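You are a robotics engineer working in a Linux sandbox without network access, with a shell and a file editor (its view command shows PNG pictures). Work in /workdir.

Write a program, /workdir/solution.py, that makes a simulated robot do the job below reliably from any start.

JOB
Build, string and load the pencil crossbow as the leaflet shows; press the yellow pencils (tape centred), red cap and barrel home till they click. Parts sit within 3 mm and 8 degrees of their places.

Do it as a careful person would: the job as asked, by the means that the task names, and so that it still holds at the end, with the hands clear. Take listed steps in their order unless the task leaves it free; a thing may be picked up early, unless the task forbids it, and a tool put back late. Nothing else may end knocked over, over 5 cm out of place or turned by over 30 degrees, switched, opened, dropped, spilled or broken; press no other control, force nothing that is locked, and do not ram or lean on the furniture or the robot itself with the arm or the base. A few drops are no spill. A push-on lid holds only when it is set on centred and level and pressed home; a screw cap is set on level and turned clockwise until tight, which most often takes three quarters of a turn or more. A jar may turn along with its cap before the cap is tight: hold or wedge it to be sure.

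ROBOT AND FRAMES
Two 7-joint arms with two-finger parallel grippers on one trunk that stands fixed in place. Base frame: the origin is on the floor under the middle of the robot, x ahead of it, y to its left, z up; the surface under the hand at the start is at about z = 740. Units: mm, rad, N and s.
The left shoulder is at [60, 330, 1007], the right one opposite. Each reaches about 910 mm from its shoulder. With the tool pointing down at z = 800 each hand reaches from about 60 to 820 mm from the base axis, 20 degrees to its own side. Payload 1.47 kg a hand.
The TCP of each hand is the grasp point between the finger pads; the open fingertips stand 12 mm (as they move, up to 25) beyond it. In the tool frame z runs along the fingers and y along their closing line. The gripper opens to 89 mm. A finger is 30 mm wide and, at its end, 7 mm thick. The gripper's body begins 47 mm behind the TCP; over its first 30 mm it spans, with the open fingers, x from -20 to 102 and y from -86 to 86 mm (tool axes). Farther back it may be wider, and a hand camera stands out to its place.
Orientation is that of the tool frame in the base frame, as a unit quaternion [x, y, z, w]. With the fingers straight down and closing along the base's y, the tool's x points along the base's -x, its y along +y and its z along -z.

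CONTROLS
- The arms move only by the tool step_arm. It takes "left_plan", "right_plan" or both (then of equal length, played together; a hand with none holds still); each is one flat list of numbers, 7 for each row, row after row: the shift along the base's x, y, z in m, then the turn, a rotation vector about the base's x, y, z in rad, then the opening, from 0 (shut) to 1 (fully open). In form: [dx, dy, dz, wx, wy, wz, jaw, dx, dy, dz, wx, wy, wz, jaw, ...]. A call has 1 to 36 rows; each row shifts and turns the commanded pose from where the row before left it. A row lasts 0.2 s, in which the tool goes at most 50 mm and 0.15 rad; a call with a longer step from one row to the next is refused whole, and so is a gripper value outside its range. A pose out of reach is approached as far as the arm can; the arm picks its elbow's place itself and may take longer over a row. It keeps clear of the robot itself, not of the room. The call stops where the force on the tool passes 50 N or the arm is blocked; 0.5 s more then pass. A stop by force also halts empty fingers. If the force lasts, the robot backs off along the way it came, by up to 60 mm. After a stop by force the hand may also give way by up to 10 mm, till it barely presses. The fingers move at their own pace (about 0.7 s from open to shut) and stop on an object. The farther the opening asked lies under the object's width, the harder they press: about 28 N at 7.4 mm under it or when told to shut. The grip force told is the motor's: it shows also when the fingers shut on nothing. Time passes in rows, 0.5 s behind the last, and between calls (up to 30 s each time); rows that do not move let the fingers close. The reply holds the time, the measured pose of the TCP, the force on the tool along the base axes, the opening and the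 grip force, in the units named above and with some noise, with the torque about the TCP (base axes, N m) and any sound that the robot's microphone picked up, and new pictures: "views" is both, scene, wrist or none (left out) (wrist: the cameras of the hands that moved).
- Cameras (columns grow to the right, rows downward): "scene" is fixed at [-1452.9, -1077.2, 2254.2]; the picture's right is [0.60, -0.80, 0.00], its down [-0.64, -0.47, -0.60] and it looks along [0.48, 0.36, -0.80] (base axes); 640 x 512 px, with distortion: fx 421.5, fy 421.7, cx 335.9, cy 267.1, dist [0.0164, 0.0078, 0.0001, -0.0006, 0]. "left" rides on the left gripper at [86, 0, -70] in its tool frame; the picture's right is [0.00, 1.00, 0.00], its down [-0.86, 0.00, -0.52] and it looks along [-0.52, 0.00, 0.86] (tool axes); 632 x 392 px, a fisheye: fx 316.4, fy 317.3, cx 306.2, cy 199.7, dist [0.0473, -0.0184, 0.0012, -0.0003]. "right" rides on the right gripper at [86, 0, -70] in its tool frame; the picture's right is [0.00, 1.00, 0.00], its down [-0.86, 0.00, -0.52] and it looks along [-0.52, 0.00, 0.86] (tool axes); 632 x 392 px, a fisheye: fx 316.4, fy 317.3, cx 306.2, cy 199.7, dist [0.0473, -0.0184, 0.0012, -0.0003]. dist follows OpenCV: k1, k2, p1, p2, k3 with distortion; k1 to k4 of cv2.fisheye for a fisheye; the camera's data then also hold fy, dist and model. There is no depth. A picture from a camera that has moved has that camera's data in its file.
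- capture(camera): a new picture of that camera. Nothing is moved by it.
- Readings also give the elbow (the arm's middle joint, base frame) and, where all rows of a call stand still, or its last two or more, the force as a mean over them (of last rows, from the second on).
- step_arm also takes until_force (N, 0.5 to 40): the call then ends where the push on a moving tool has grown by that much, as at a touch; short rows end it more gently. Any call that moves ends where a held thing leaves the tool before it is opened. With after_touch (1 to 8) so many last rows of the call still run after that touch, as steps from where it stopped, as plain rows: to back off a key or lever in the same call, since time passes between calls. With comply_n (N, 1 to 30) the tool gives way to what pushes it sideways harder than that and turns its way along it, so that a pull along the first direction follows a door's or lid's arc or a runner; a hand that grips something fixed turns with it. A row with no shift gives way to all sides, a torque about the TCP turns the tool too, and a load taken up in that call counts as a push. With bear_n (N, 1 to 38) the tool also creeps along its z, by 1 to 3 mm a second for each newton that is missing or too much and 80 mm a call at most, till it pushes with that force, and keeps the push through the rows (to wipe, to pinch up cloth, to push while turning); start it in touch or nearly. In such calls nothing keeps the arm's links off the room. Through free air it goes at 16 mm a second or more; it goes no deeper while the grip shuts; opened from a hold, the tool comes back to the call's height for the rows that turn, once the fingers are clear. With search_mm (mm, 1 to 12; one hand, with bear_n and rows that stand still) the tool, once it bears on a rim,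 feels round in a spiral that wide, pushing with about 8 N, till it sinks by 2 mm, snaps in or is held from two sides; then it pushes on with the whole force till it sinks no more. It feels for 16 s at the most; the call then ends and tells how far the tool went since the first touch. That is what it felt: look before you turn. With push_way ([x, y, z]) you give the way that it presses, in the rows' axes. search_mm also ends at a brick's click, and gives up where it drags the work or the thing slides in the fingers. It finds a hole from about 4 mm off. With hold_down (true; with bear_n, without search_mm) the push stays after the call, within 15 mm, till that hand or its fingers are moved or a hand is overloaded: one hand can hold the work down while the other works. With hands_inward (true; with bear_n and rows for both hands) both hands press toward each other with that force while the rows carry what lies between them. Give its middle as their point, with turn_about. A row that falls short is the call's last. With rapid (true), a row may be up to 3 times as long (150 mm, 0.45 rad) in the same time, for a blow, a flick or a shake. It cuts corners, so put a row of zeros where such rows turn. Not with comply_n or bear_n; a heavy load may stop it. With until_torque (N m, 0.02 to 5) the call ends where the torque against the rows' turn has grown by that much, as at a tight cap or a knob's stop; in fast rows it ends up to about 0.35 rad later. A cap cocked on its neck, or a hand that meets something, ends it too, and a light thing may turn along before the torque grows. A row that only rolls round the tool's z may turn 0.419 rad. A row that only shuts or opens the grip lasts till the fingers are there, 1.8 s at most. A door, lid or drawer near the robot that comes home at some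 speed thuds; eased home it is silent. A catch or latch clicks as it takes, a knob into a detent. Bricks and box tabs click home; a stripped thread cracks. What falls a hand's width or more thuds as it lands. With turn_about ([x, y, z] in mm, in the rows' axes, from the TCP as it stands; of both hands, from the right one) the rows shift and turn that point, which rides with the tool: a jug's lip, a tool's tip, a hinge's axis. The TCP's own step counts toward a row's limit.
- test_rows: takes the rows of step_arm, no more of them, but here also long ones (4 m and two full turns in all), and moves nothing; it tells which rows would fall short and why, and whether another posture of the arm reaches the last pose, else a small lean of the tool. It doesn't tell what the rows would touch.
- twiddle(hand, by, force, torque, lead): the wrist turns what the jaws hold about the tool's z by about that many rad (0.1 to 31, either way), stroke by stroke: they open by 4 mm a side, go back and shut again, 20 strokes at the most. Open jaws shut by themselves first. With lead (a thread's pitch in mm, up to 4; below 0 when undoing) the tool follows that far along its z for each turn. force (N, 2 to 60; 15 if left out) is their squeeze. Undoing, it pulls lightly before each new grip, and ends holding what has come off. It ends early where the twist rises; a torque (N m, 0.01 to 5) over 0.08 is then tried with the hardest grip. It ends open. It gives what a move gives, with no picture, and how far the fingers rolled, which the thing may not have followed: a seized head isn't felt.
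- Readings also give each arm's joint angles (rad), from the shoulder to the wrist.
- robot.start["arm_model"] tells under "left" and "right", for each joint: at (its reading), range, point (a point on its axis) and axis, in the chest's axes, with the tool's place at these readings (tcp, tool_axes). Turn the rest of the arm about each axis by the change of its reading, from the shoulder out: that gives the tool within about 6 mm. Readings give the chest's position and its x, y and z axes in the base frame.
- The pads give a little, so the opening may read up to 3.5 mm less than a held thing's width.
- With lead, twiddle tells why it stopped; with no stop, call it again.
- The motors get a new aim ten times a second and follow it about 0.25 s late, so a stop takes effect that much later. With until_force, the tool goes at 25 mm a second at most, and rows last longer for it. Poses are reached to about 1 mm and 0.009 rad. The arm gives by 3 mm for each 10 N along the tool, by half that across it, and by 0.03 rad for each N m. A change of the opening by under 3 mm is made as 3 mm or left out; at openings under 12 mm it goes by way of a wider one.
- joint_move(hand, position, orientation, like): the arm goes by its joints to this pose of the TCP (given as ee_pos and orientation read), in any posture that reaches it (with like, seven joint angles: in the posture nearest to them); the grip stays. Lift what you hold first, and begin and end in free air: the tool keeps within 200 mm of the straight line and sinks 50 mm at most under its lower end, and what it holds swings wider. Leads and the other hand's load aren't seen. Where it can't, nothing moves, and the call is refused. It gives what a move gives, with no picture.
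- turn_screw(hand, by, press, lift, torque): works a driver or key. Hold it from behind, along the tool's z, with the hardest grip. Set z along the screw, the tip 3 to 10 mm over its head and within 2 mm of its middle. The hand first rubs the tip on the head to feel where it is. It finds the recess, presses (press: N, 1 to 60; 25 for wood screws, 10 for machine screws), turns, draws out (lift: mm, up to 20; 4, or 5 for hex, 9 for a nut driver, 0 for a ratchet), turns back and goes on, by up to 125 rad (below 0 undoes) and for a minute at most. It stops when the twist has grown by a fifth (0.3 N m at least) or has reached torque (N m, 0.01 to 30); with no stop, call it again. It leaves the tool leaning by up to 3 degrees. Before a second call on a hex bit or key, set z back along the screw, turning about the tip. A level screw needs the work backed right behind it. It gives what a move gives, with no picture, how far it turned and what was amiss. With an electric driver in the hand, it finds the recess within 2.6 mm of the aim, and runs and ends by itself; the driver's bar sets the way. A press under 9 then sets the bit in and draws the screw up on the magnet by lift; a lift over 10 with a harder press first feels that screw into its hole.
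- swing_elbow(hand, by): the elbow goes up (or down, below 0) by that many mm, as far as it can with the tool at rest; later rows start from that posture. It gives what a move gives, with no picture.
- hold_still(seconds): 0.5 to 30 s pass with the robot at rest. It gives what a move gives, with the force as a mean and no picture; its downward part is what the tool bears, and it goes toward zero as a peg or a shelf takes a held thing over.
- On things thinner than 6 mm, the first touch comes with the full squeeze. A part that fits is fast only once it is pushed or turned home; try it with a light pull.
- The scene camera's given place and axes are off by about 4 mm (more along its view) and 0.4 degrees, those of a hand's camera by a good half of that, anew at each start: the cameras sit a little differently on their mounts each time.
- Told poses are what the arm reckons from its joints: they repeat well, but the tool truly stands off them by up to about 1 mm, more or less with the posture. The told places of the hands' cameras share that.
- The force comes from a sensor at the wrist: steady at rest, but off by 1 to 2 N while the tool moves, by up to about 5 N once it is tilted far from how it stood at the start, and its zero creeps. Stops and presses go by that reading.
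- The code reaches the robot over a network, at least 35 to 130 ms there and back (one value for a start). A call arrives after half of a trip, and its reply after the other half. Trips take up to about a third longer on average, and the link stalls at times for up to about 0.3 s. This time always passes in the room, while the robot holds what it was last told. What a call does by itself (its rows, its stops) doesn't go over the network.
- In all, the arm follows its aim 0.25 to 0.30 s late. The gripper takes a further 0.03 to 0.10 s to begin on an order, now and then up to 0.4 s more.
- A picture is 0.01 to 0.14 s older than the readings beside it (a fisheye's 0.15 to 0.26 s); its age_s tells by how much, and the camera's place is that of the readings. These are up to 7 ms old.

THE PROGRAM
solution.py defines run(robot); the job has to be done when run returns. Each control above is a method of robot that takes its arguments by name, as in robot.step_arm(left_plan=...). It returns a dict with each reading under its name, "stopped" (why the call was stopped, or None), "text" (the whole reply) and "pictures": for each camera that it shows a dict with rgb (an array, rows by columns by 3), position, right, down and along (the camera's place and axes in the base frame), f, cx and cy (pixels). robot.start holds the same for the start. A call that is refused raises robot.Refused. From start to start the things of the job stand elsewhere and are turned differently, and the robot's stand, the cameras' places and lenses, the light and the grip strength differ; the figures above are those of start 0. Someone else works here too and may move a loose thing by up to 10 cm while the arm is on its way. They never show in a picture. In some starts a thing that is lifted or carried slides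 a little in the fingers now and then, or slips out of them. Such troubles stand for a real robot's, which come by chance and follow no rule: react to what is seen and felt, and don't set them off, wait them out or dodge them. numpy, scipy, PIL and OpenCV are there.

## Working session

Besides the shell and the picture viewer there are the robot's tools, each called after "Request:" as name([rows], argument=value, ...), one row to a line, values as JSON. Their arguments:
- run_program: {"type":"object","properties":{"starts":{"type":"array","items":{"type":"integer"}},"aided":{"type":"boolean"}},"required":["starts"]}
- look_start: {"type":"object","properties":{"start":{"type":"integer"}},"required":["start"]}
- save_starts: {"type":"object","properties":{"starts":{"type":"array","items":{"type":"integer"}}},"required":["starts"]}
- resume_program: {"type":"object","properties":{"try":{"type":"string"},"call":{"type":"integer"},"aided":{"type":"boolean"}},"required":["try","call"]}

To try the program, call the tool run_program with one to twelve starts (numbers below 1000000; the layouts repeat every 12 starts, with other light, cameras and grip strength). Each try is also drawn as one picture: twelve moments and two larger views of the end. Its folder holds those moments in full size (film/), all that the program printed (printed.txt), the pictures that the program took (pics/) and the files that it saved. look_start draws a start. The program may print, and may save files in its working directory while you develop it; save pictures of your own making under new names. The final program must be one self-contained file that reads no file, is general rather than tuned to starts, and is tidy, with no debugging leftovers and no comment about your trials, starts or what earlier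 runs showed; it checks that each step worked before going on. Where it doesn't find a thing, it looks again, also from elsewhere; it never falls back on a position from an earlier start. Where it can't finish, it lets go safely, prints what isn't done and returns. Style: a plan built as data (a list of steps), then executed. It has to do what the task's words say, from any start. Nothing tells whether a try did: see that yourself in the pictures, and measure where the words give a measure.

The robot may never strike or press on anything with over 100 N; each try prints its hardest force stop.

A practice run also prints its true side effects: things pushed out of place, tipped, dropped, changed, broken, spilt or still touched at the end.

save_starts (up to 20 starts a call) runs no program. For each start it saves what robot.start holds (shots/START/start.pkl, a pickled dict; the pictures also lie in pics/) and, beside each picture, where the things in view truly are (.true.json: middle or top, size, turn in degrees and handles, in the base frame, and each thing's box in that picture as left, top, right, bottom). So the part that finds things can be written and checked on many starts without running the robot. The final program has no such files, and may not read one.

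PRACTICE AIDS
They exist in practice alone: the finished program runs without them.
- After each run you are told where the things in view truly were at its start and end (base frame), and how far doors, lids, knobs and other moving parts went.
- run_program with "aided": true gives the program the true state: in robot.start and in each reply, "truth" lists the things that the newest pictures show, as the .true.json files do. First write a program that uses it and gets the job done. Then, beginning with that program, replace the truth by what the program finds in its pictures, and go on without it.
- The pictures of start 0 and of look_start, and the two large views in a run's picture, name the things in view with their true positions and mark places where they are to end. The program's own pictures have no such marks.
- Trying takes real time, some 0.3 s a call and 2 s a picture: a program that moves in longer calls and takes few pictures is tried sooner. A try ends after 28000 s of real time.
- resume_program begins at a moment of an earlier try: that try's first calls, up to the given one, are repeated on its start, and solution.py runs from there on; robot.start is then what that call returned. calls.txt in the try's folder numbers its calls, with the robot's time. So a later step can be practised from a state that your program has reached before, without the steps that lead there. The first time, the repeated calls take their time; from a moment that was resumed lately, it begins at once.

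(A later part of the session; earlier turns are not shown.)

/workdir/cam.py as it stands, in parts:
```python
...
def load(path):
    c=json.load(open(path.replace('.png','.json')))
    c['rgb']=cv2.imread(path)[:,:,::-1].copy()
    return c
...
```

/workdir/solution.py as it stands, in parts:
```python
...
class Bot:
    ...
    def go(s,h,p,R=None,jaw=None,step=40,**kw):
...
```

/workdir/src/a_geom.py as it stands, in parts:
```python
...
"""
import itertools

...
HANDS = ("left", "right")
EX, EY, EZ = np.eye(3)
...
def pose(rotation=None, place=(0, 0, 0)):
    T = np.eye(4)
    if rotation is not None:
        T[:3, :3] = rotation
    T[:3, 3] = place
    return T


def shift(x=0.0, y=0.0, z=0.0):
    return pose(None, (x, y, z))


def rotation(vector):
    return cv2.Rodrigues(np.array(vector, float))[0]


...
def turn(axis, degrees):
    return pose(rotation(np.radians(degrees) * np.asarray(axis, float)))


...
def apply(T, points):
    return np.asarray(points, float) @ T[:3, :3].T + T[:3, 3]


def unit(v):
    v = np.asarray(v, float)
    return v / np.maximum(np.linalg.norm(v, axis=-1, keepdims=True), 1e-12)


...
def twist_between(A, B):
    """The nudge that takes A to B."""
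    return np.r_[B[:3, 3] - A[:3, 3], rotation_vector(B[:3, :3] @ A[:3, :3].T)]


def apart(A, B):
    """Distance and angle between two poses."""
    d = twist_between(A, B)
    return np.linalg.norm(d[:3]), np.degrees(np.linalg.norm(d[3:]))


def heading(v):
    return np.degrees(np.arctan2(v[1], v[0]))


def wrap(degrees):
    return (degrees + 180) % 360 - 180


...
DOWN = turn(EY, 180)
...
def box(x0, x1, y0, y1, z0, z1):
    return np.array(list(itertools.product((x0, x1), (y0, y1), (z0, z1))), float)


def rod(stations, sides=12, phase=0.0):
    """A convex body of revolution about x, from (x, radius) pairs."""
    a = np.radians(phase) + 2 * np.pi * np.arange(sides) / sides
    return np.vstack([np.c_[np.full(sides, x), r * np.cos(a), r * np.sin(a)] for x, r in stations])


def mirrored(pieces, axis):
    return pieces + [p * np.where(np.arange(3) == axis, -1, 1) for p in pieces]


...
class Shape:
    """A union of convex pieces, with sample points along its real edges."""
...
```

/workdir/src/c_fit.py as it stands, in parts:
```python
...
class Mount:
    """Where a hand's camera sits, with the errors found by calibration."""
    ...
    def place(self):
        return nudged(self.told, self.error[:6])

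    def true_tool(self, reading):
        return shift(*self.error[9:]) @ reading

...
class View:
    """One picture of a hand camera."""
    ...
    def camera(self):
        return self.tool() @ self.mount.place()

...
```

```bash
cd /workdir; cat > src/b_models.py <<'E'
# ---------------------------------------------------------------- the parts, the jig and the hand

TABLE = 740.0
BOARD = 9.0


def prism(outline, y0, y1):
    """An outline of (x, z) pairs, drawn out along y."""
    return np.array([[x, y, z] for x, z in outline for y in (y0, y1)], float)


def swapped(pieces, order):
    return [p[:, order] for p in pieces]


def sleeve(length, outer, inner, bottom=None):
    """A square tube along x with a chamfered mouth; with a bottom, its -x end is shut."""
    def wall(out, hole, half):
        rear = [(-length, hole + 1.1), (1.1 - length, hole)] if bottom is None else [(-length, hole)]
        return prism([(-length, out), (length, out), (length, hole + 1.1), (length - 1.1, hole)] + rear, -half, half)

    pieces = mirrored([wall(outer[1], inner[1], outer[0])], 2)
    pieces += mirrored(swapped([wall(outer[0], inner[0], outer[1])], [0, 2, 1]), 1)
    return pieces + ([] if bottom is None else [box(-length, bottom, -inner[0], inner[0], -inner[1], inner[1])])


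def jig_shape():
    """Its origin is on the table under the saddle, and x points the way the crossbow shoots."""
    rim = prism([(14.5, 47.7), (18.5, 47.7), (18.5, 52.3), (15.65, 52.3), (14.5, 51.15)], -18.5, 18.5)
    clip = prism([(8.65, 52.7), (11.9, 52.7), (11.9, 59.6), (10.35, 59.6), (8.65, 56.75)], 30.3, 38.1)
    pieces = [box(-165, 75, -87.5, 87.5, 0, 25.9), box(-18.5, 18.5, -18.5, 18.5, 25.9, 47.7),
              box(24.8, 56.1, -8.9, 8.9, 25.9, 67.45), box(-91.4, -81.6, -12.4, 12.4, 25.9, 59.8)]
    sides = [box(-11.9, 11.9, 30.3, 38.1, 25.9, 52.7), box(-91.4, -81.6, 8.8, 12.4, 59.8, 65.45)]
    return Shape(pieces + mirrored([rim], 0) + mirrored(swapped([rim], [1, 0, 2]) + sides + mirrored([clip], 0), 1))


def saddle_shape():
    return Shape([box(-14, 14, -14, 14, 0, 5)] + mirrored(mirrored([box(9, 14, 9, 14, 5, 19.5)], 0), 1), 1.2)


def cap_shape():
    side = [box(-17.1, 17.1, 14.85, 17.1, 0, 5.9), box(8.5, 20.55, 4.6, 7.4, 9.2, 16.2),
            box(43.4, 55.2, 4.6, 7.4, 9.2, 16.2), box(5.8, 8.5, 2.5, 7.4, 9.2, 16.2)]
    side += mirrored([box(14.55, 17.1, 9.1, 14.85, 0, 5.9)], 0)
    return Shape([box(-17.1, 17.1, -17.1, 17.1, 5.9, 9.2), box(17.1, 55.2, -7.4, 7.4, 5.9, 9.2)] + mirrored(side, 1), 1.2)


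def peg_shape():
    upper = prism([(-45.2, 19.7), (-10.7, 18.85), (19.2, 18.85), (28, 17.3), (28, 14.7), (23, 12.55),
                   (-10.7, 12.55), (-45.2, 18.1)], -4.75, 4.75)
    lower = upper * [1, 1, -1] + [0, 0, 25.1]
    return Shape(sleeve(12.25, (10.9, 6.2), (8.45, 3.8), -9.9) + [upper, lower, box(-5.9, 5.1, -6.15, 6.15, 6.2, 20.95)], 1.2)


def tip_shape():
    upright = shift(-5.45) @ turn(EY, -90)
    pin = [apply(upright, rod([(6.7, 2.8), (21.15, 2.8)])), apply(upright, rod([(17.7, 3.6), (19.9, 3.6)]))]
    return Shape(sleeve(11.5, (11.5, 6.7), (8.45, 3.8), -9.15) + pin, 1.2)


def pencil_shape(*stations):
    return Shape([rod([(a, 4), (b, 4)], 6) for a, b in zip(stations, stations[1:])])


SHAPES = {
    "jig": jig_shape(),
    "board": Shape([box(-150, 150, -110, 110, 0, BOARD)]),
    "saddle": saddle_shape(),
    "cap": cap_shape(),
    "band": Shape(sleeve(7.1, (10.9, 6.1), (8.4, 3.8)), 1.0),
    "peg": peg_shape(),
    "tip": tip_shape(),
    "yellow": Shape([rod([(-87.5, 4), (87.5, 4)], 6), rod([(-14, 4.02), (14, 4.02)], 6)]),
    "green": Shape([rod([(-87.5, 4), (87.5, 4)], 6)]),
    "barrel": Shape([rod([(-40, 3.95), (40, 3.95)], 16)]),
    "dart": Shape([rod([(-79.7, 1.45), (0, 1.45)]), rod([(0, 5.95), (11.9, 5.95), (14.3, 4.9), (16.7, 3.1)], 16)], 1.2),
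}


def fingertip(opening):
    """How far the fingertips stand beyond the TCP."""
    return np.interp(opening, [0, 13, 22, 31, 45, 67, 89], [24.6, 25.3, 25.1, 25.0, 23.4, 19.5, 12.2])


@functools.lru_cache(None)
def fingers_at(opening):
    gap, end = opening / 2, fingertip(opening)
    plate = [(s * x, z) for s in (-1, 1) for x, z in ((16, end - 45), (16, end - 2.3), (13.7, end))]
    pad = [(s * x, z) for s in (-1, 1) for x, z in ((14.6, end - 39), (14.6, end - 3.4), (12.3, end - 1.1))]
    return Shape(mirrored([prism(plate, gap + 1.9, gap + 6.75), prism(pad, gap, gap + 1.9)], 1))


def fingers(opening):
    return fingers_at(round(2 * max(opening, 0)) / 2)


@functools.lru_cache(None)
def hand_shape(opening):
    """All of the hand behind the fingers' plates, with its camera and the wrist."""
    gap, end, wide = opening / 2, fingertip(opening), 62 + 0.27 * opening
    finger = [box(-10.5, 10.5, gap + 6.75, gap + 11.5, end - 45, end - 9), box(-17, 17, 0, gap + 28, -47, end - 45)]
    body = [box(-22, 22, -wide, wide, -77, -47), box(-42, 42, -wide, wide, -150, -77), box(22, 106, -22, 22, -105, -47),
            apply(turn(EY, 90), rod([(150, 55), (290, 55)], 8))]
    return Shape(mirrored(finger, 1) + body, 4)
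E
sed -i 's/^import itertools/import functools\nimport itertools/' src/a_geom.py
cat > src/d_arm.py <<'E'
# ---------------------------------------------------------------- moving the arms

FULL_OPENING = 89.0
SHOULDER = {"left": np.array([60.0, 330.0, 1007.0]), "right": np.array([60.0, -330.0, 1007.0])}
PARK = {"left": shift(330, 470, 1060) @ DOWN, "right": shift(330, -440, 1060) @ DOWN}


def stance(T):
    """A tool pose as place, lean from the vertical (a rotation vector) and yaw."""
    axis = np.cross(-EZ, T[:3, 2])
    lean = unit(axis) * np.arctan2(np.linalg.norm(axis), -T[2, 2])
    return np.r_[T[:3, 3], lean, heading(-rotation(-lean) @ T[:3, 0])]


def from_stance(s):
    return pose(rotation(s[3:6]), s[:3]) @ turn(EZ, s[6]) @ DOWN


def between(stances, mm, rad):
    """Poses along straight legs through the stances, no farther apart than the given steps."""
    poses = []
    for a, b in zip(stances, stances[1:]):
        d = b - a
        turning = np.hypot(np.linalg.norm(d[3:6]), np.radians(d[6]) * (1 + 0.3 * np.linalg.norm(a[3:6] + b[3:6])))
        count = int(np.ceil(max(np.linalg.norm(d[:3]) / mm, turning / rad, 1e-3)))
        poses += [from_stance(a + d * (k + 1) / count) for k in range(count)]
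    return poses


def within_reach(hand, T):
    """A quick test by the wrist's distance from the shoulder; test_rows has the last word."""
    return 230 < np.linalg.norm(T[:3, 3] - 247 * T[:3, 2] - SHOULDER[hand]) < 715


class Arm:
    """One arm with its gripper and camera. Poses are the tool's true ones, as far as they are known."""

    def __init__(self, rig, hand):
        self.rig, self.hand = rig, hand
        self.mount = Mount(self.reading(), rig.robot.start["pictures"][hand])
        self.jaw = FULL_OPENING
        self.home_joints = list(self.read("joint angles"))

    def read(self, name):
        return np.array(self.rig.reply[f"{self.hand}_{name}"], float)

    def reading(self):
        return pose(Rotation.from_quat(self.read("orientation")).as_matrix(), self.read("ee_pos"))

    def tool(self):
        return self.mount.true_tool(self.reading())

    def opening(self):
        return float(self.read("opening"))

    def force(self):
        return self.read("contact_force")

    def stances(self, targets):
        """The stances from here through the targets, each yaw taken the way that the last joint can go."""
        side = 1 if self.hand == "left" else -1
        path = [stance(self.tool())]
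        bearing = heading(path[0][:3] - SHOULDER[self.hand])
        middle = path[0][6] - bearing - side * np.degrees(self.read("joint angles")[6])
        for T in targets:
            s = stance(T)
            centre = middle + heading(s[:3] - SHOULDER[self.hand])
            short = path[-1][6] + wrap(s[6] - path[-1][6])
            s[6] = short if abs(short - path[-1][6]) < 12 or abs(short - centre) < 180 else centre + wrap(s[6] - centre)
            path.append(s)
        return path

    def rows(self, poses):
        steps = [twist_between(a, b) for a, b in zip([self.tool()] + poses, poses)]
        return [np.r_[d[:3] / 1000, d[3:], self.jaw / FULL_OPENING] for d in steps]

    def plan(self, rows):
        return {self.hand + "_plan": [float(x) for row in rows for x in row]}

    def reaches(self, targets):
        """Whether the arm can go through all the targets from where it is."""
        if not all(within_reach(self.hand, T) for T in targets):
            return False
        rows = self.rows(between(self.stances(targets), 400, 0.9))
        try:
            return "every row is in reach" in self.rig.robot.test_rows(**self.plan(rows[:36]))["text"]
        except self.rig.robot.Refused:
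            return False

    def play(self, rows, **options):
        """Sends rows. Gives the reason why they were stopped, if they were."""
        for k in range(0, len(rows), 36):
            last = k + 36 >= len(rows)
            chosen = {name: value for name, value in options.items() if last or name != "views"}
            self.rig.take(self.rig.robot.step_arm(**self.plan(rows[k:k + 36]), **chosen))
            if self.rig.reply["stopped"]:
                break
        return self.rig.reply["stopped"]

    def still(self, count):
        return [np.r_[np.zeros(6), self.jaw / FULL_OPENING]] * count

    def move(self, *targets, mm=45.0, rad=0.135, rest=0, **options):
        return self.play(self.rows(between(self.stances(targets), mm, rad)) + self.still(rest), **options)

    def settle(self, target, within=0.25):
        """Creeps up to a nearby pose until the readings agree with it."""
        for _ in range(4):
            distance, degrees = apart(self.tool(), target)
            if distance < within and degrees < within:
                break
            self.move(target, mm=10, rest=1)

    def set_jaw(self, opening):
        self.jaw = float(np.clip(opening, 0, FULL_OPENING))
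        self.play(self.still(2))

    def view(self, picture):
        return View(self.hand, self.mount, picture, self.read("ee_pos"), self.opening())

    def look(self, *targets):
        """A picture from the last of the targets, or from here."""
        if targets:
            self.move(*targets, rest=1)
        return self.view(self.rig.robot.capture(camera=self.hand)["pictures"][self.hand])


class Rig:
    """The robot, its last readings and the clicks that it has heard."""

    def __init__(self, robot):
        self.robot, self.reply, self.clicks = robot, robot.start, 0
        self.arms = {hand: Arm(self, hand) for hand in HANDS}

    def take(self, reply):
        self.reply = reply
        self.clicks += reply["text"].lower().count("click")
E
python - <<'E'
import re
s=open('/workdir/src/b_models.py').read()
a=s.index('def pencil_shape'); b=s.index('SHAPES = {')
open('/workdir/src/b_models.py','w').write(s[:a]+s[b:])
E
cat > mk.py <<'E'
"""mk.py [extra.py ...] -> solution.py"""
import sys,glob
parts=[open(f).read().strip('\n') for f in sorted(glob.glob('/workdir/src/*.py'))+sys.argv[1:]]
open('/workdir/solution.py','w').write('\n\n\n'.join(parts)+'\n')
compile(open('/workdir/solution.py').read(),'s','exec')
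E
cat > x0.py <<'E'
import pickle, time, os
np.set_printoptions(suppress=True,precision=2,linewidth=170)
def colour_map(v,c): return None
class Proxy:
    def __init__(s,r,n=0): s.r=r; s.n=n; s.start=r.start; s.Refused=r.Refused; s.truth={}; s.note(r.start); s.verbose=False
    def note(s,rep):
        if rep.get('truth'): s.lasttruth=rep['truth']
    def __getattr__(s,k):
        f=getattr(s.r,k)
        def g(**kw):
            s.n+=1; rep=f(**kw); s.note(rep)
            if k!='capture' and k!='test_rows':
                extra={a:b for a,b in rep.items() if not a.startswith(('left_','right_','chest')) and a not in('text','pictures','truth','clock') and b is not None}
                if extra: print('   #',s.n,rep['clock'],extra)
            if k=='test_rows' and 'every row' not in rep['text']: print('   #',s.n,rep['text'][:260])
            return rep
        return g
def keep(v,tag,**kw):
    keep.n=getattr(keep,'n',0)+1
    pickle.dump(dict(hand=v.hand,told=v.mount.told,merr=v.mount.error,rgb=v.rgb,focal=v.focal,middle=v.middle,dist=v.dist,reading=v.reading,error=v.error,opening=v.opening,**kw),open(f'k_{keep.n:03d}_{tag}.pkl','wb'))
    return v
def eye_pose(arm,P,yaw,pitch,polar,side,dist):
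    """tool pose that sees P at this polar angle from tool z and sideways angle"""
    R=turn(EZ,yaw)@turn(EY,-pitch)@DOWN
    d=unit([-np.tan(np.radians(polar)),np.tan(np.radians(side))/np.cos(np.radians(polar)),1])
    return shift(*(np.array(P,float)-R[:3,:3]@(arm.mount.place()[:3,3]+dist*d)))@R
def over(T,z): 
    U=T.copy(); U[2,3]=max(z,T[2,3]); return U
def travel(arm,T,z=900,**kw):
    if apart(arm.tool(),T)[0]<1 and apart(arm.tool(),T)[1]<1: return
    return arm.move(over(arm.tool(),z),over(T,z),T,**kw)
E
cat > x1.py <<'E'
def run(robot):
    t0=time.time()
    robot=Proxy(robot); rig=Rig(robot); L,R=rig.arms['left'],rig.arms['right']
    th={}
    import json,glob
    s=int(os.getcwd().split('start')[-1].split('_')[0])
    for f in glob.glob(f'/workdir/shots/{s%12}/pics/*.true.json'):
        for t in json.load(open(f))['things']: th[(t['name'],tuple(t['centre']))]=t
    for a in (L,R): keep(a.view(robot.start['pictures'][a.hand]),'start')
    R.move(PARK['right'])
    for x,y,z in [(330,450,990),(330,150,990),(560,130,1045),(560,430,1045)]: keep(L.look(shift(x,y,z)@DOWN),'survey')
    L.move(PARK['left'])
    for x,y,z in [(330,-340,990),(330,-80,990),(560,-100,1045),(560,-340,1045)]: keep(R.look(shift(x,y,z)@DOWN),'survey')
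    jig=[t for t in th.values() if 'jig' in t['name']][0]
    J=shift(*jig['centre'][:2],740)@turn(EZ,jig['yaw'])@shift(45)
    def close(a,P,tag,specs):
        first=True
        yaw0=heading(np.array(P)-SHOULDER[a.hand])
        for dy,pitch,polar,side,dist in specs:
            for more in (0,8,16,24):
                T=eye_pose(a,P,yaw0+dy,pitch+more,polar,side,dist+more*1.5)
                if within_reach(a.hand,T): break
            if first: travel(a,T,900,rest=1); v=a.look()
            else: v=a.look(T)
            first=False; keep(v,tag,P=P)
    for a,sg in ((R,-1),(L,1)):
        close(a,apply(J,[-10,0,55]),'jig',[(0,0,20,0,200),(0,25,25,0,170),(sg*50,0,30,20,150),(sg*100,0,35,-15,150)])
        for t in th.values():
            n=t['name'].split()[-1]
            if n in('saddle','cap','band','peg','tip') and (t['centre'][1]>60)==(sg>0):
                close(a,np.array(t['centre']),n,[(0,0,18,-28,165),(0,0,18,28,165),(0,0,40,0,165)])
        if sg>0:
            t=[t for t in th.values() if 'dart' in t['name']][0]
            close(a,np.array(t['centre'])+[65,60,0],'rack',[(0,0,22,-25,210),(0,0,22,25,210)])
        travel(a,PARK[a.hand],950)
    print('real',time.time()-t0,'sim',rig.reply['clock'],'calls',robot.n)
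E
python mk.py x0.py x1.py && time python solution.py
```

```text
real	0m1.043s
user	0m1.004s
sys	0m0.309s
```

Request:
run_program(starts=[0,1,2,3,4,5,6,7,8,9,10,11])

```text
start 0: the program ran to its end; ended at 101 s after 83 calls; force stops 0; side effects: none; picture: runs/008_start0/film.png
truly, at the start (base frame, mm): crossbow jig middle [391.0, 184.0, 774.0], turned -94.0 degrees; stock pencil middle [384.0, 457.0, 765.0], turned 2.0 degrees; stock pencil middle [385.0, 417.0, 765.0], turned 2.0 degrees; cross saddle middle [350.0, -267.0, 750.0], turned -61.0 degrees; wound band middle [530.0, 202.0, 746.0], turned -32.0 degrees; wound band middle [405.0, -88.0, 755.0], turned -90.0 degrees; banded clothes peg middle [334.0, -55.0, 763.0], turned 116.0 degrees; string tip middle [333.0, 24.0, 751.0], turned 16.0 degrees; string tip middle [350.0, -7.0, 763.0], turned 101.0 degrees; eraser-tipped dart middle [320.0, 375.0, 766.0], turned -178.0 degrees; taped pencil middle [382.0, 537.0, 765.0], turned -88.0 degrees; taped pencil middle [383.0, 497.0, 765.0], turned -88.0 degrees; cross cap middle [551.0, -160.0, 754.0], turned 111.0 degrees; short barrel middle [446.0, 378.0, 765.0], turned 2.0 degrees; clip board middle [400.0, -103.0, 750.0], turned -90.0 degrees; bowstring middle [327.0, 5.0, 753.0]
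truly, at the end (base frame, mm): crossbow jig middle [391.0, 184.0, 774.0], turned -94.0 degrees; stock pencil middle [384.0, 457.0, 765.0], turned 2.0 degrees; stock pencil middle [385.0, 417.0, 765.0], turned 2.0 degrees; cross saddle middle [350.0, -267.0, 750.0], turned -61.0 degrees; wound band middle [530.0, 202.0, 746.0], turned -32.0 degrees; wound band middle [405.0, -88.0, 755.0], turned -90.0 degrees; banded clothes peg middle [334.0, -55.0, 763.0], turned 116.0 degrees; string tip middle [333.0, 24.0, 751.0], turned 16.0 degrees; string tip middle [350.0, -7.0, 763.0], turned 101.0 degrees; eraser-tipped dart middle [320.0, 375.0, 766.0], turned -178.0 degrees; taped pencil middle [382.0, 537.0, 765.0], turned -88.0 degrees; taped pencil middle [383.0, 497.0, 765.0], turned -88.0 degrees; cross cap middle [551.0, -160.0, 754.0], turned 111.0 degrees; short barrel middle [446.0, 378.0, 765.0], turned 2.0 degrees; pencil board middle [374.0, 457.0, 753.0], turned -88.0 degrees
ow 2: joint 3, 7 at its end (1 is at the shoulder); short by 31.0 mm and 0.017 rad)', "right joints allow a turn about the tool's z of": [6.283, 0.0]}
   # 49 55.1 {'right hand out of reach, approached as far as the arm can': 'row 2 (row 2: joint 3, 7 at its end (1 is at the shoulder); short by 35.0 mm and 0.035 rad)', "right joints allow a turn about the tool's z of": [6.283, 0.0]}
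   # 51 57.0 {"right joints allow a turn about the tool's z of": [6.283, 0.0]}
   # 53 58.1 {'right hand out of reach, approached as far as the arm can': 'row 2 (row 2: joint 3, 7 at its end (1 is at the shoulder); short by 31.0 mm and 0.017 rad)', "right joints allow a turn about the tool's z of": [6.283, 0.0]}
   # 55 59.2 {'right hand out of reach, approached as far as the arm can': 'row 2 (row 2: joint 3, 7 at its end (1 is at the shoulder); short by 35.0 mm and 0.035 rad)', "right joints allow a turn about the tool's z of": [6.283, 0.0]}
   # 57 62.1 {"right joints allow a turn about the tool's z of": [6.283, 0.0]}
   # 59 63.3 {'right hand out of reach, approached as far as the arm can': 'row 2 (row 2: joint 3, 7 at its end (1 is at the shoulder); short by 41.0 mm and 0.017 rad)', "right joints allow a turn about the tool's z of": [6.283, 0.0]}
   # 61 64.2 {'right hand out of reach, approached as far as the arm can': 'row 1 (row 1: joint 3, 7 at its end (1 is at the shoulder); short by 13.0 mm and 0.017 rad)', "right joints allow a turn about the tool's z of": [6.283, 0.0]}
   # 63 72.0 {"right joints allow a turn about the tool's z of": [2.094, -5.236]}
   # 64 76.3 {"right joints allow a turn about the tool's z of": [0.0, -6.283]}
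   # 65 79.3 {"left joints allow a turn about the tool's z of": [0.698, -6.109]}
   # 67 81.2 {"left joints allow a turn about the tool's z of": [0.698, -6.109]}
   # 69 83.7 {"left joints allow a turn about the tool's z of": [0.698, -6.109]}
   # 71 86.0 {"left joints allow a turn about the tool's z of": [2.443, -4.363]}
   # 73 90.1 {"left joints allow a turn about the tool's z of": [0.349, -6.283]}
   # 75 91.8 {"left joints allow a turn about the tool's z of": [0.698, -6.109]}
   # 77 93.2 {"left joints allow a turn about the tool's z of": [0.698, -6.109]}
   # 79 96.5 {"left joints allow a turn about the tool's z of": [0.524, -6.283]}
   # 81 98.2 {"left joints allow a turn about the tool's z of": [0.873, -5.934]}
   # 83 100.5 {"left joints allow a turn about the tool's z of": [0.873, -6.283]}
real 119.74587392807007 sim 100.5 calls 83

start 1: the program ran to its end; ended at 100 s after 82 calls; force stops 0; side effects: none; picture: runs/008_start1/film.png
truly, at the start (base frame, mm): crossbow jig middle [515.0, 84.0, 774.0], turned -91.0 degrees; stock pencil middle [516.0, 369.0, 765.0], turned 16.0 degrees; stock pencil middle [527.0, 331.0, 765.0], turned 16.0 degrees; cross saddle middle [354.0, -292.0, 759.0], turned 41.0 degrees; wound band middle [644.0, 39.0, 746.0], turned 162.0 degrees; wound band middle [505.0, -188.0, 755.0], turned -90.0 degrees; banded clothes peg middle [432.0, -175.0, 763.0], turned 34.0 degrees; string tip middle [565.0, -117.0, 764.0], turned -109.0 degrees; string tip middle [591.0, -126.0, 763.0], turned 82.0 degrees; eraser-tipped dart middle [474.0, 275.0, 766.0], turned -164.0 degrees; taped pencil middle [495.0, 447.0, 765.0], turned -74.0 degrees; taped pencil middle [506.0, 408.0, 765.0], turned -74.0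 degrees; cross cap middle [374.0, -365.0, 748.0], turned -178.0 degrees; short barrel middle [596.0, 308.0, 765.0], turned 16.0 degrees; clip board middle [500.0, -203.0, 750.0], turned -90.0 degrees; bowstring middle [573.0, -111.0, 759.0]
truly, at the end (base frame, mm): crossbow jig middle [515.0, 84.0, 774.0], turned -91.0 degrees; stock pencil middle [516.0, 369.0, 765.0], turned 16.0 degrees; stock pencil middle [527.0, 331.0, 765.0], turned 16.0 degrees; cross saddle middle [354.0, -292.0, 759.0], turned 41.0 degrees; wound band middle [644.0, 39.0, 746.0], turned 162.0 degrees; wound band middle [505.0, -188.0, 755.0], turned -90.0 degrees; banded clothes peg middle [432.0, -175.0, 763.0], turned 34.0 degrees; string tip middle [565.0, -117.0, 764.0], turned -109.0 degrees; string tip middle [591.0, -126.0, 763.0], turned 82.0 degrees; eraser-tipped dart middle [474.0, 275.0, 766.0], turned -164.0 degrees; taped pencil middle [495.0, 447.0, 765.0], turned -74.0 degrees; taped pencil middle [506.0, 408.0, 765.0], turned -74.0 degrees; cross cap middle [374.0, -365.0, 748.0], turned -178.0 degrees; short barrel middle [596.0, 308.0, 765.0], turned 16.0 degrees; pencil board middle [507.0, 367.0, 753.0], turned -74.0 degrees; clip board middle [500.0, -203.0, 750.0], turned -90.0 degrees
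allow a turn about the tool's z of": [6.283, -0.698]}
   # 33 43.8 {"right joints allow a turn about the tool's z of": [6.283, 0.0]}
   # 35 45.6 {"right joints allow a turn about the tool's z of": [6.283, 0.0]}
   # 37 47.2 {"right joints allow a turn about the tool's z of": [6.283, -0.175]}
   # 39 49.9 {"right joints allow a turn about the tool's z of": [6.283, -0.698]}
   # 41 51.9 {"right joints allow a turn about the tool's z of": [6.283, -0.349]}
   # 43 53.4 {"right joints allow a turn about the tool's z of": [6.283, -0.698]}
   # 45 55.9 {"right joints allow a turn about the tool's z of": [5.934, -0.873]}
   # 47 57.8 {"right joints allow a turn about the tool's z of": [6.283, -0.524]}
   # 49 59.4 {"right joints allow a turn about the tool's z of": [6.109, -0.698]}
   # 51 62.1 {"right joints allow a turn about the tool's z of": [6.283, -0.524]}
   # 53 64.1 {"right joints allow a turn about the tool's z of": [6.283, -0.349]}
   # 55 65.6 {"right joints allow a turn about the tool's z of": [6.283, -0.524]}
   # 57 68.0 {"right joints allow a turn about the tool's z of": [6.283, -0.524]}
   # 59 69.8 {"right joints allow a turn about the tool's z of": [6.283, -0.349]}
   # 61 71.3 {"right joints allow a turn about the tool's z of": [6.283, -0.524]}
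   # 63 74.1 {"right joints allow a turn about the tool's z of": [5.934, -0.873]}
   # 65 75.9 {"right joints allow a turn about the tool's z of": [6.283, -0.524]}
   # 67 77.4 {"right joints allow a turn about the tool's z of": [6.109, -0.698]}
   # 69 80.0 {"right joints allow a turn about the tool's z of": [6.283, -1.047]}
   # 70 83.5 {"left joints allow a turn about the tool's z of": [0.524, -6.109]}
   # 72 85.2 {"left joints allow a turn about the tool's z of": [0.698, -6.109]}
   # 74 87.8 {"left joints allow a turn about the tool's z of": [1.396, -5.411]}
   # 76 90.2 {"left joints allow a turn about the tool's z of": [2.269, -4.363]}
   # 78 93.5 {"left joints allow a turn about the tool's z of": [0.349, -6.283]}
   # 80 95.5 {"left joints allow a turn about the tool's z of": [0.698, -5.934]}
   # 82 100.0 {'stopped': 'stopped in row 11 (left hand): the arm was blocked; the commanded pose is now the measured one', "left joints allow a turn about the tool's z of": [0.873, -6.283], 'the left forearm leant on something, up to 34 N': '', 'stops so far': 1, 'stopped in row 11 (left hand)': 'the arm was blocked; the commanded pose is now the measured one'}
real 115.92079496383667 sim 100.0 calls 82

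start 2: the program ran to its end; ended at 98 s after 82 calls; force stops 0; side effects: none; picture: runs/008_start2/film.png
truly, at the start (base frame, mm): crossbow jig middle [472.0, 41.0, 774.0], turned -93.0 degrees; stock pencil middle [484.0, 309.0, 765.0], turned 7.0 degrees; stock pencil middle [489.0, 270.0, 765.0], turned 7.0 degrees; cross saddle middle [613.0, -85.0, 750.0], turned -12.0 degrees; wound band middle [307.0, -100.0, 746.0], turned -178.0 degrees; wound band middle [455.0, -238.0, 755.0], turned -90.0 degrees; banded clothes peg middle [505.0, -317.0, 758.0], turned -27.0 degrees; string tip middle [658.0, -323.0, 750.0], turned 111.0 degrees; string tip middle [646.0, -377.0, 748.0], turned 127.0 degrees; eraser-tipped dart middle [429.0, 221.0, 766.0], turned -173.0 degrees; taped pencil middle [474.0, 389.0, 765.0], turned -83.0 degrees; taped pencil middle [479.0, 349.0, 765.0], turned -83.0 degrees; cross cap middle [339.0, -424.0, 748.0], turned -28.0 degrees; short barrel middle [554.0, 237.0, 765.0], turned 7.0 degrees; clip board middle [450.0, -253.0, 750.0], turned -90.0 degrees; pencil board middle [474.0, 308.0, 753.0], turned -83.0 degrees
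truly, at the end (base frame, mm): crossbow jig middle [472.0, 41.0, 774.0], turned -93.0 degrees; stock pencil middle [484.0, 309.0, 765.0], turned 7.0 degrees; stock pencil middle [489.0, 270.0, 765.0], turned 7.0 degrees; cross saddle middle [613.0, -85.0, 750.0], turned -12.0 degrees; wound band middle [307.0, -100.0, 746.0], turned -178.0 degrees; wound band middle [455.0, -238.0, 755.0], turned -90.0 degrees; banded clothes peg middle [505.0, -317.0, 758.0], turned -27.0 degrees; string tip middle [658.0, -323.0, 750.0], turned 111.0 degrees; string tip middle [646.0, -377.0, 748.0], turned 127.0 degrees; eraser-tipped dart middle [429.0, 221.0, 766.0], turned -173.0 degrees; taped pencil middle [474.0, 389.0, 765.0], turned -83.0 degrees; taped pencil middle [479.0, 349.0, 765.0], turned -83.0 degrees; cross cap middle [339.0, -424.0, 748.0], turned -28.0 degrees; short barrel middle [554.0, 237.0, 765.0], turned 7.0 degrees; pencil board middle [474.0, 308.0, 753.0], turned -83.0 degrees; clip board middle [450.0, -253.0, 750.0], turned -90.0 degrees
, 'stops so far': 1}
   # 55 64.0 {"right joints allow a turn about the tool's z of": [5.934, -0.524], 'the left forearm leant on something, up to 23 N': '', 'stops so far': 1}
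   # 57 66.3 {"right joints allow a turn about the tool's z of": [5.934, -0.524], 'the left forearm leant on something, up to 22 N': '', 'stops so far': 1}
   # 59 68.7 {"right joints allow a turn about the tool's z of": [6.283, -0.349], 'the left forearm leant on something, up to 21 N': '', 'stops so far': 1}
   # 61 70.9 {"right joints allow a turn about the tool's z of": [6.109, -0.524], 'the left forearm leant on something, up to 19 N': '', 'stops so far': 1}
   # 63 73.7 {"right joints allow a turn about the tool's z of": [5.934, -0.873], 'the left forearm leant on something, up to 31 N': '', 'stops so far': 1}
   # 65 76.2 {"right joints allow a turn about the tool's z of": [6.283, -0.524], 'the left forearm leant on something, up to 25 N': '', 'stops so far': 1}
   # 67 77.6 {"right joints allow a turn about the tool's z of": [6.283, -0.698], 'the left forearm leant on something, up to 21 N': '', 'stops so far': 1}
   # 69 79.8 {"right joints allow a turn about the tool's z of": [6.283, -1.047], 'the left forearm leant on something, up to 23 N': '', 'stops so far': 1}
   # 70 83.4 {"left joints allow a turn about the tool's z of": [0.524, -6.109], 'the left forearm leant on something, up to 21 N': '', 'stops so far': 1}
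   # 72 85.0 {"left joints allow a turn about the tool's z of": [0.698, -6.109], 'stops so far': 1}
   # 74 87.5 {"left joints allow a turn about the tool's z of": [1.396, -5.411], 'stops so far': 1}
   # 76 89.7 {"left joints allow a turn about the tool's z of": [2.269, -4.363], 'stops so far': 1}
   # 78 93.5 {"left joints allow a turn about the tool's z of": [0.524, -6.283], 'the left forearm leant on something, up to 14 N': '', 'stops so far': 1}
   # 80 95.1 {"left joints allow a turn about the tool's z of": [0.873, -5.934], 'the left forearm leant on something, up to 15 N': '', 'stops so far': 1}
   # 82 97.9 {'stopped': 'stopped in row 7 (left hand): the arm was blocked (forearm on something outside); the commanded pose is now the measured one', "left joints allow a turn about the tool's z of": [0.873, -6.109], 'the left forearm leant on something, up to 30 N': '', 'stops so far': 2, 'stopped in row 7 (left hand)': 'the arm was blocked (forearm on something outside); the commanded pose is now the measured one'}
real 115.30240511894226 sim 97.9 calls 82

start 3: the program ran to its end; ended at 95 s after 82 calls; force stops 0; side effects: none; picture: runs/008_start3/film.png
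truly, at the start (base frame, mm): crossbow jig middle [531.0, 130.0, 774.0], turned -76.0 degrees; stock pencil middle [494.0, 421.0, 765.0], turned 2.0 degrees; stock pencil middle [495.0, 381.0, 765.0], turned 2.0 degrees; cross saddle middle [690.0, -257.0, 750.0], turned 95.0 degrees; wound band middle [610.0, -324.0, 746.0], turned 137.0 degrees; wound band middle [498.0, -127.0, 755.0], turned -92.0 degrees; banded clothes peg middle [350.0, -219.0, 763.0], turned -49.0 degrees; string tip middle [523.0, -112.0, 763.0], turned 56.0 degrees; string tip middle [587.0, -170.0, 757.0], turned 18.0 degrees; eraser-tipped dart middle [430.0, 339.0, 766.0], turned -178.0 degrees; taped pencil middle [491.0, 501.0, 765.0], turned -88.0 degrees; taped pencil middle [492.0, 461.0, 765.0], turned -88.0 degrees; cross cap middle [577.0, -67.0, 757.0], turned -91.0 degrees; short barrel middle [556.0, 342.0, 765.0], turned 2.0 degrees; clip board middle [493.0, -142.0, 750.0], turned -92.0 degrees; bowstring middle [544.0, -155.0, 753.0]
truly, at the end (base frame, mm): crossbow jig middle [531.0, 130.0, 774.0], turned -76.0 degrees; stock pencil middle [494.0, 421.0, 765.0], turned 2.0 degrees; stock pencil middle [495.0, 381.0, 765.0], turned 2.0 degrees; cross saddle middle [690.0, -257.0, 750.0], turned 95.0 degrees; wound band middle [610.0, -324.0, 746.0], turned 137.0 degrees; wound band middle [498.0, -127.0, 755.0], turned -92.0 degrees; banded clothes peg middle [350.0, -219.0, 763.0], turned -49.0 degrees; string tip middle [523.0, -112.0, 763.0], turned 56.0 degrees; string tip middle [587.0, -170.0, 757.0], turned 18.0 degrees; eraser-tipped dart middle [430.0, 339.0, 766.0], turned -178.0 degrees; taped pencil middle [491.0, 501.0, 765.0], turned -88.0 degrees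; taped pencil middle [492.0, 461.0, 765.0], turned -88.0 degrees; cross cap middle [577.0, -67.0, 757.0], turned -91.0 degrees; short barrel middle [556.0, 342.0, 765.0], turned 2.0 degrees; pencil board middle [484.0, 420.0, 753.0], turned -88.0 degrees
222]}
   # 25 31.4 {"right joints allow a turn about the tool's z of": [4.538, -1.92]}
   # 27 34.8 {"right joints allow a turn about the tool's z of": [6.283, -0.349]}
   # 29 36.6 {"right joints allow a turn about the tool's z of": [6.283, -0.175]}
   # 31 38.1 {"right joints allow a turn about the tool's z of": [6.283, -0.349]}
   # 33 40.1 {"right joints allow a turn about the tool's z of": [6.283, -0.524]}
   # 35 41.9 {"right joints allow a turn about the tool's z of": [6.283, -0.349]}
   # 37 43.4 {"right joints allow a turn about the tool's z of": [6.283, -0.524]}
   # 39 46.6 {"right joints allow a turn about the tool's z of": [6.109, -0.698]}
   # 41 48.4 {"right joints allow a turn about the tool's z of": [6.283, -0.349]}
   # 43 49.9 {"right joints allow a turn about the tool's z of": [6.109, -0.698]}
   # 45 52.1 {"right joints allow a turn about the tool's z of": [5.934, -0.873]}
   # 47 53.8 {"right joints allow a turn about the tool's z of": [6.283, -0.524]}
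   # 49 55.2 {"right joints allow a turn about the tool's z of": [6.109, -0.698]}
   # 51 58.3 {"right joints allow a turn about the tool's z of": [6.109, -0.698]}
   # 53 59.9 {"right joints allow a turn about the tool's z of": [6.283, -0.349]}
   # 55 61.4 {"right joints allow a turn about the tool's z of": [6.283, -0.524]}
   # 57 63.6 {"right joints allow a turn about the tool's z of": [6.283, -0.524]}
   # 59 65.5 {"right joints allow a turn about the tool's z of": [6.283, -0.349]}
   # 61 66.9 {"right joints allow a turn about the tool's z of": [6.283, -0.524]}
   # 63 69.6 {"right joints allow a turn about the tool's z of": [6.283, -0.524]}
   # 65 71.2 {"right joints allow a turn about the tool's z of": [6.283, -0.175]}
   # 67 72.7 {"right joints allow a turn about the tool's z of": [6.283, -0.524]}
   # 69 76.3 {"right joints allow a turn about the tool's z of": [6.283, -1.047]}
   # 70 79.7 {"left joints allow a turn about the tool's z of": [0.524, -6.109]}
   # 72 81.4 {"left joints allow a turn about the tool's z of": [0.698, -6.109]}
   # 74 84.0 {"left joints allow a turn about the tool's z of": [1.396, -5.411]}
   # 76 86.3 {"left joints allow a turn about the tool's z of": [2.269, -4.363]}
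   # 78 90.2 {"left joints allow a turn about the tool's z of": [0.349, -6.283]}
   # 80 92.0 {"left joints allow a turn about the tool's z of": [0.873, -5.934]}
   # 82 94.7 {"left joints allow a turn about the tool's z of": [0.873, -6.283]}
real 119.77791428565979 sim 94.7 calls 82

start 4: the program ran to its end; ended at 98 s after 83 calls; force stops 0; side effects: none; picture: runs/008_start4/film.png
truly, at the start (base frame, mm): crossbow jig middle [445.0, 134.0, 774.0], turned -95.0 degrees; stock pencil middle [437.0, 396.0, 765.0], turned 3.0 degrees; stock pencil middle [439.0, 356.0, 765.0], turned 3.0 degrees; cross saddle middle [430.0, -296.0, 758.0], turned -127.0 degrees; wound band middle [307.0, 218.0, 746.0], turned 77.0 degrees; wound band middle [438.0, -167.0, 755.0], turned -89.0 degrees; banded clothes peg middle [336.0, -249.0, 763.0], turned 1.0 degrees; string tip middle [552.0, 13.0, 751.0], turned -65.0 degrees; string tip middle [406.0, -11.0, 751.0], turned -111.0 degrees; eraser-tipped dart middle [374.0, 313.0, 766.0], turned -177.0 degrees; taped pencil middle [433.0, 476.0, 765.0], turned -87.0 degrees; taped pencil middle [435.0, 436.0, 765.0], turned -87.0 degrees; cross cap middle [736.0, -222.0, 748.0], turned 124.0 degrees; short barrel middle [501.0, 318.0, 765.0], turned 3.0 degrees; clip board middle [433.0, -182.0, 750.0], turned -89.0 degrees; bowstring middle [479.0, -15.0, 743.0]
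truly, at the end (base frame, mm): crossbow jig middle [445.0, 134.0, 774.0], turned -95.0 degrees; stock pencil middle [437.0, 396.0, 765.0], turned 3.0 degrees; stock pencil middle [439.0, 356.0, 765.0], turned 3.0 degrees; cross saddle middle [430.0, -296.0, 758.0], turned -127.0 degrees; wound band middle [307.0, 218.0, 746.0], turned 77.0 degrees; wound band middle [438.0, -167.0, 755.0], turned -89.0 degrees; banded clothes peg middle [336.0, -249.0, 763.0], turned 1.0 degrees; string tip middle [552.0, 13.0, 751.0], turned -65.0 degrees; string tip middle [406.0, -11.0, 751.0], turned -111.0 degrees; eraser-tipped dart middle [374.0, 313.0, 766.0], turned -177.0 degrees; taped pencil middle [433.0, 476.0, 765.0], turned -87.0 degrees; taped pencil middle [435.0, 436.0, 765.0], turned -87.0 degrees; cross cap middle [736.0, -222.0, 748.0], turned 124.0 degrees; short barrel middle [501.0, 318.0, 765.0], turned 3.0 degrees; clip board middle [433.0, -182.0, 750.0], turned -89.0 degrees; pencil board middle [427.0, 395.0, 753.0], turned -87.0 degrees
.0]}
   # 49 55.3 {'right hand out of reach, approached as far as the arm can': 'row 1 (row 1: joint 3, 7 at its end (1 is at the shoulder); short by 23.0 mm and 0.017 rad)', "right joints allow a turn about the tool's z of": [6.283, 0.0]}
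   # 51 57.8 {"right joints allow a turn about the tool's z of": [6.283, 0.0]}
   # 53 58.9 {'right hand out of reach, approached as far as the arm can': 'row 2 (row 2: joint 3, 7 at its end (1 is at the shoulder); short by 41.0 mm and 0.017 rad)', "right joints allow a turn about the tool's z of": [6.283, 0.0]}
   # 55 60.0 {'right hand out of reach, approached as far as the arm can': 'row 2 (row 2: joint 3, 7 at its end (1 is at the shoulder); short by 38.0 mm and 0.035 rad)', "right joints allow a turn about the tool's z of": [6.283, 0.0]}
   # 57 63.7 {"right joints allow a turn about the tool's z of": [6.283, 0.0]}
   # 59 64.5 {'right hand out of reach, approached as far as the arm can': 'row 1 (row 1: joint 3, 7 at its end (1 is at the shoulder); short by 22.0 mm and 0.017 rad)', "right joints allow a turn about the tool's z of": [6.283, 0.0]}
   # 61 65.6 {'right hand out of reach, approached as far as the arm can': 'row 1 (row 1: joint 3, 7 at its end (1 is at the shoulder); short by 22.0 mm and 0.035 rad)', "right joints allow a turn about the tool's z of": [6.283, 0.0]}
   # 63 67.5 {'right hand out of reach, approached as far as the arm can': 'row 6 (row 6: joint 3, 7 at its end (1 is at the shoulder); short by 11.0 mm and 0.017 rad)', "right joints allow a turn about the tool's z of": [6.283, 0.0]}
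   # 64 70.7 {"left joints allow a turn about the tool's z of": [0.698, -6.109]}
   # 66 72.4 {"left joints allow a turn about the tool's z of": [0.698, -6.109]}
   # 68 75.1 {"left joints allow a turn about the tool's z of": [1.571, -5.236]}
   # 70 77.4 {"left joints allow a turn about the tool's z of": [1.571, -5.236]}
   # 72 85.3 {"left joints allow a turn about the tool's z of": [5.76, -1.222]}
   # 73 86.7 {"left joints allow a turn about the tool's z of": [5.76, -1.047]}
   # 75 88.5 {"left joints allow a turn about the tool's z of": [6.109, -0.524]}
   # 77 90.8 {"left joints allow a turn about the tool's z of": [6.283, 0.0]}
   # 79 93.9 {"left joints allow a turn about the tool's z of": [5.934, -0.175]}
   # 81 95.6 {"left joints allow a turn about the tool's z of": [6.283, -0.349]}
   # 83 98.1 {"left joints allow a turn about the tool's z of": [6.283, -1.92]}
real 122.44061183929443 sim 98.1 calls 83

start 5: the program ran to its end; ended at 100 s after 82 calls; force stops 0; side effects: none; picture: runs/008_start5/film.png
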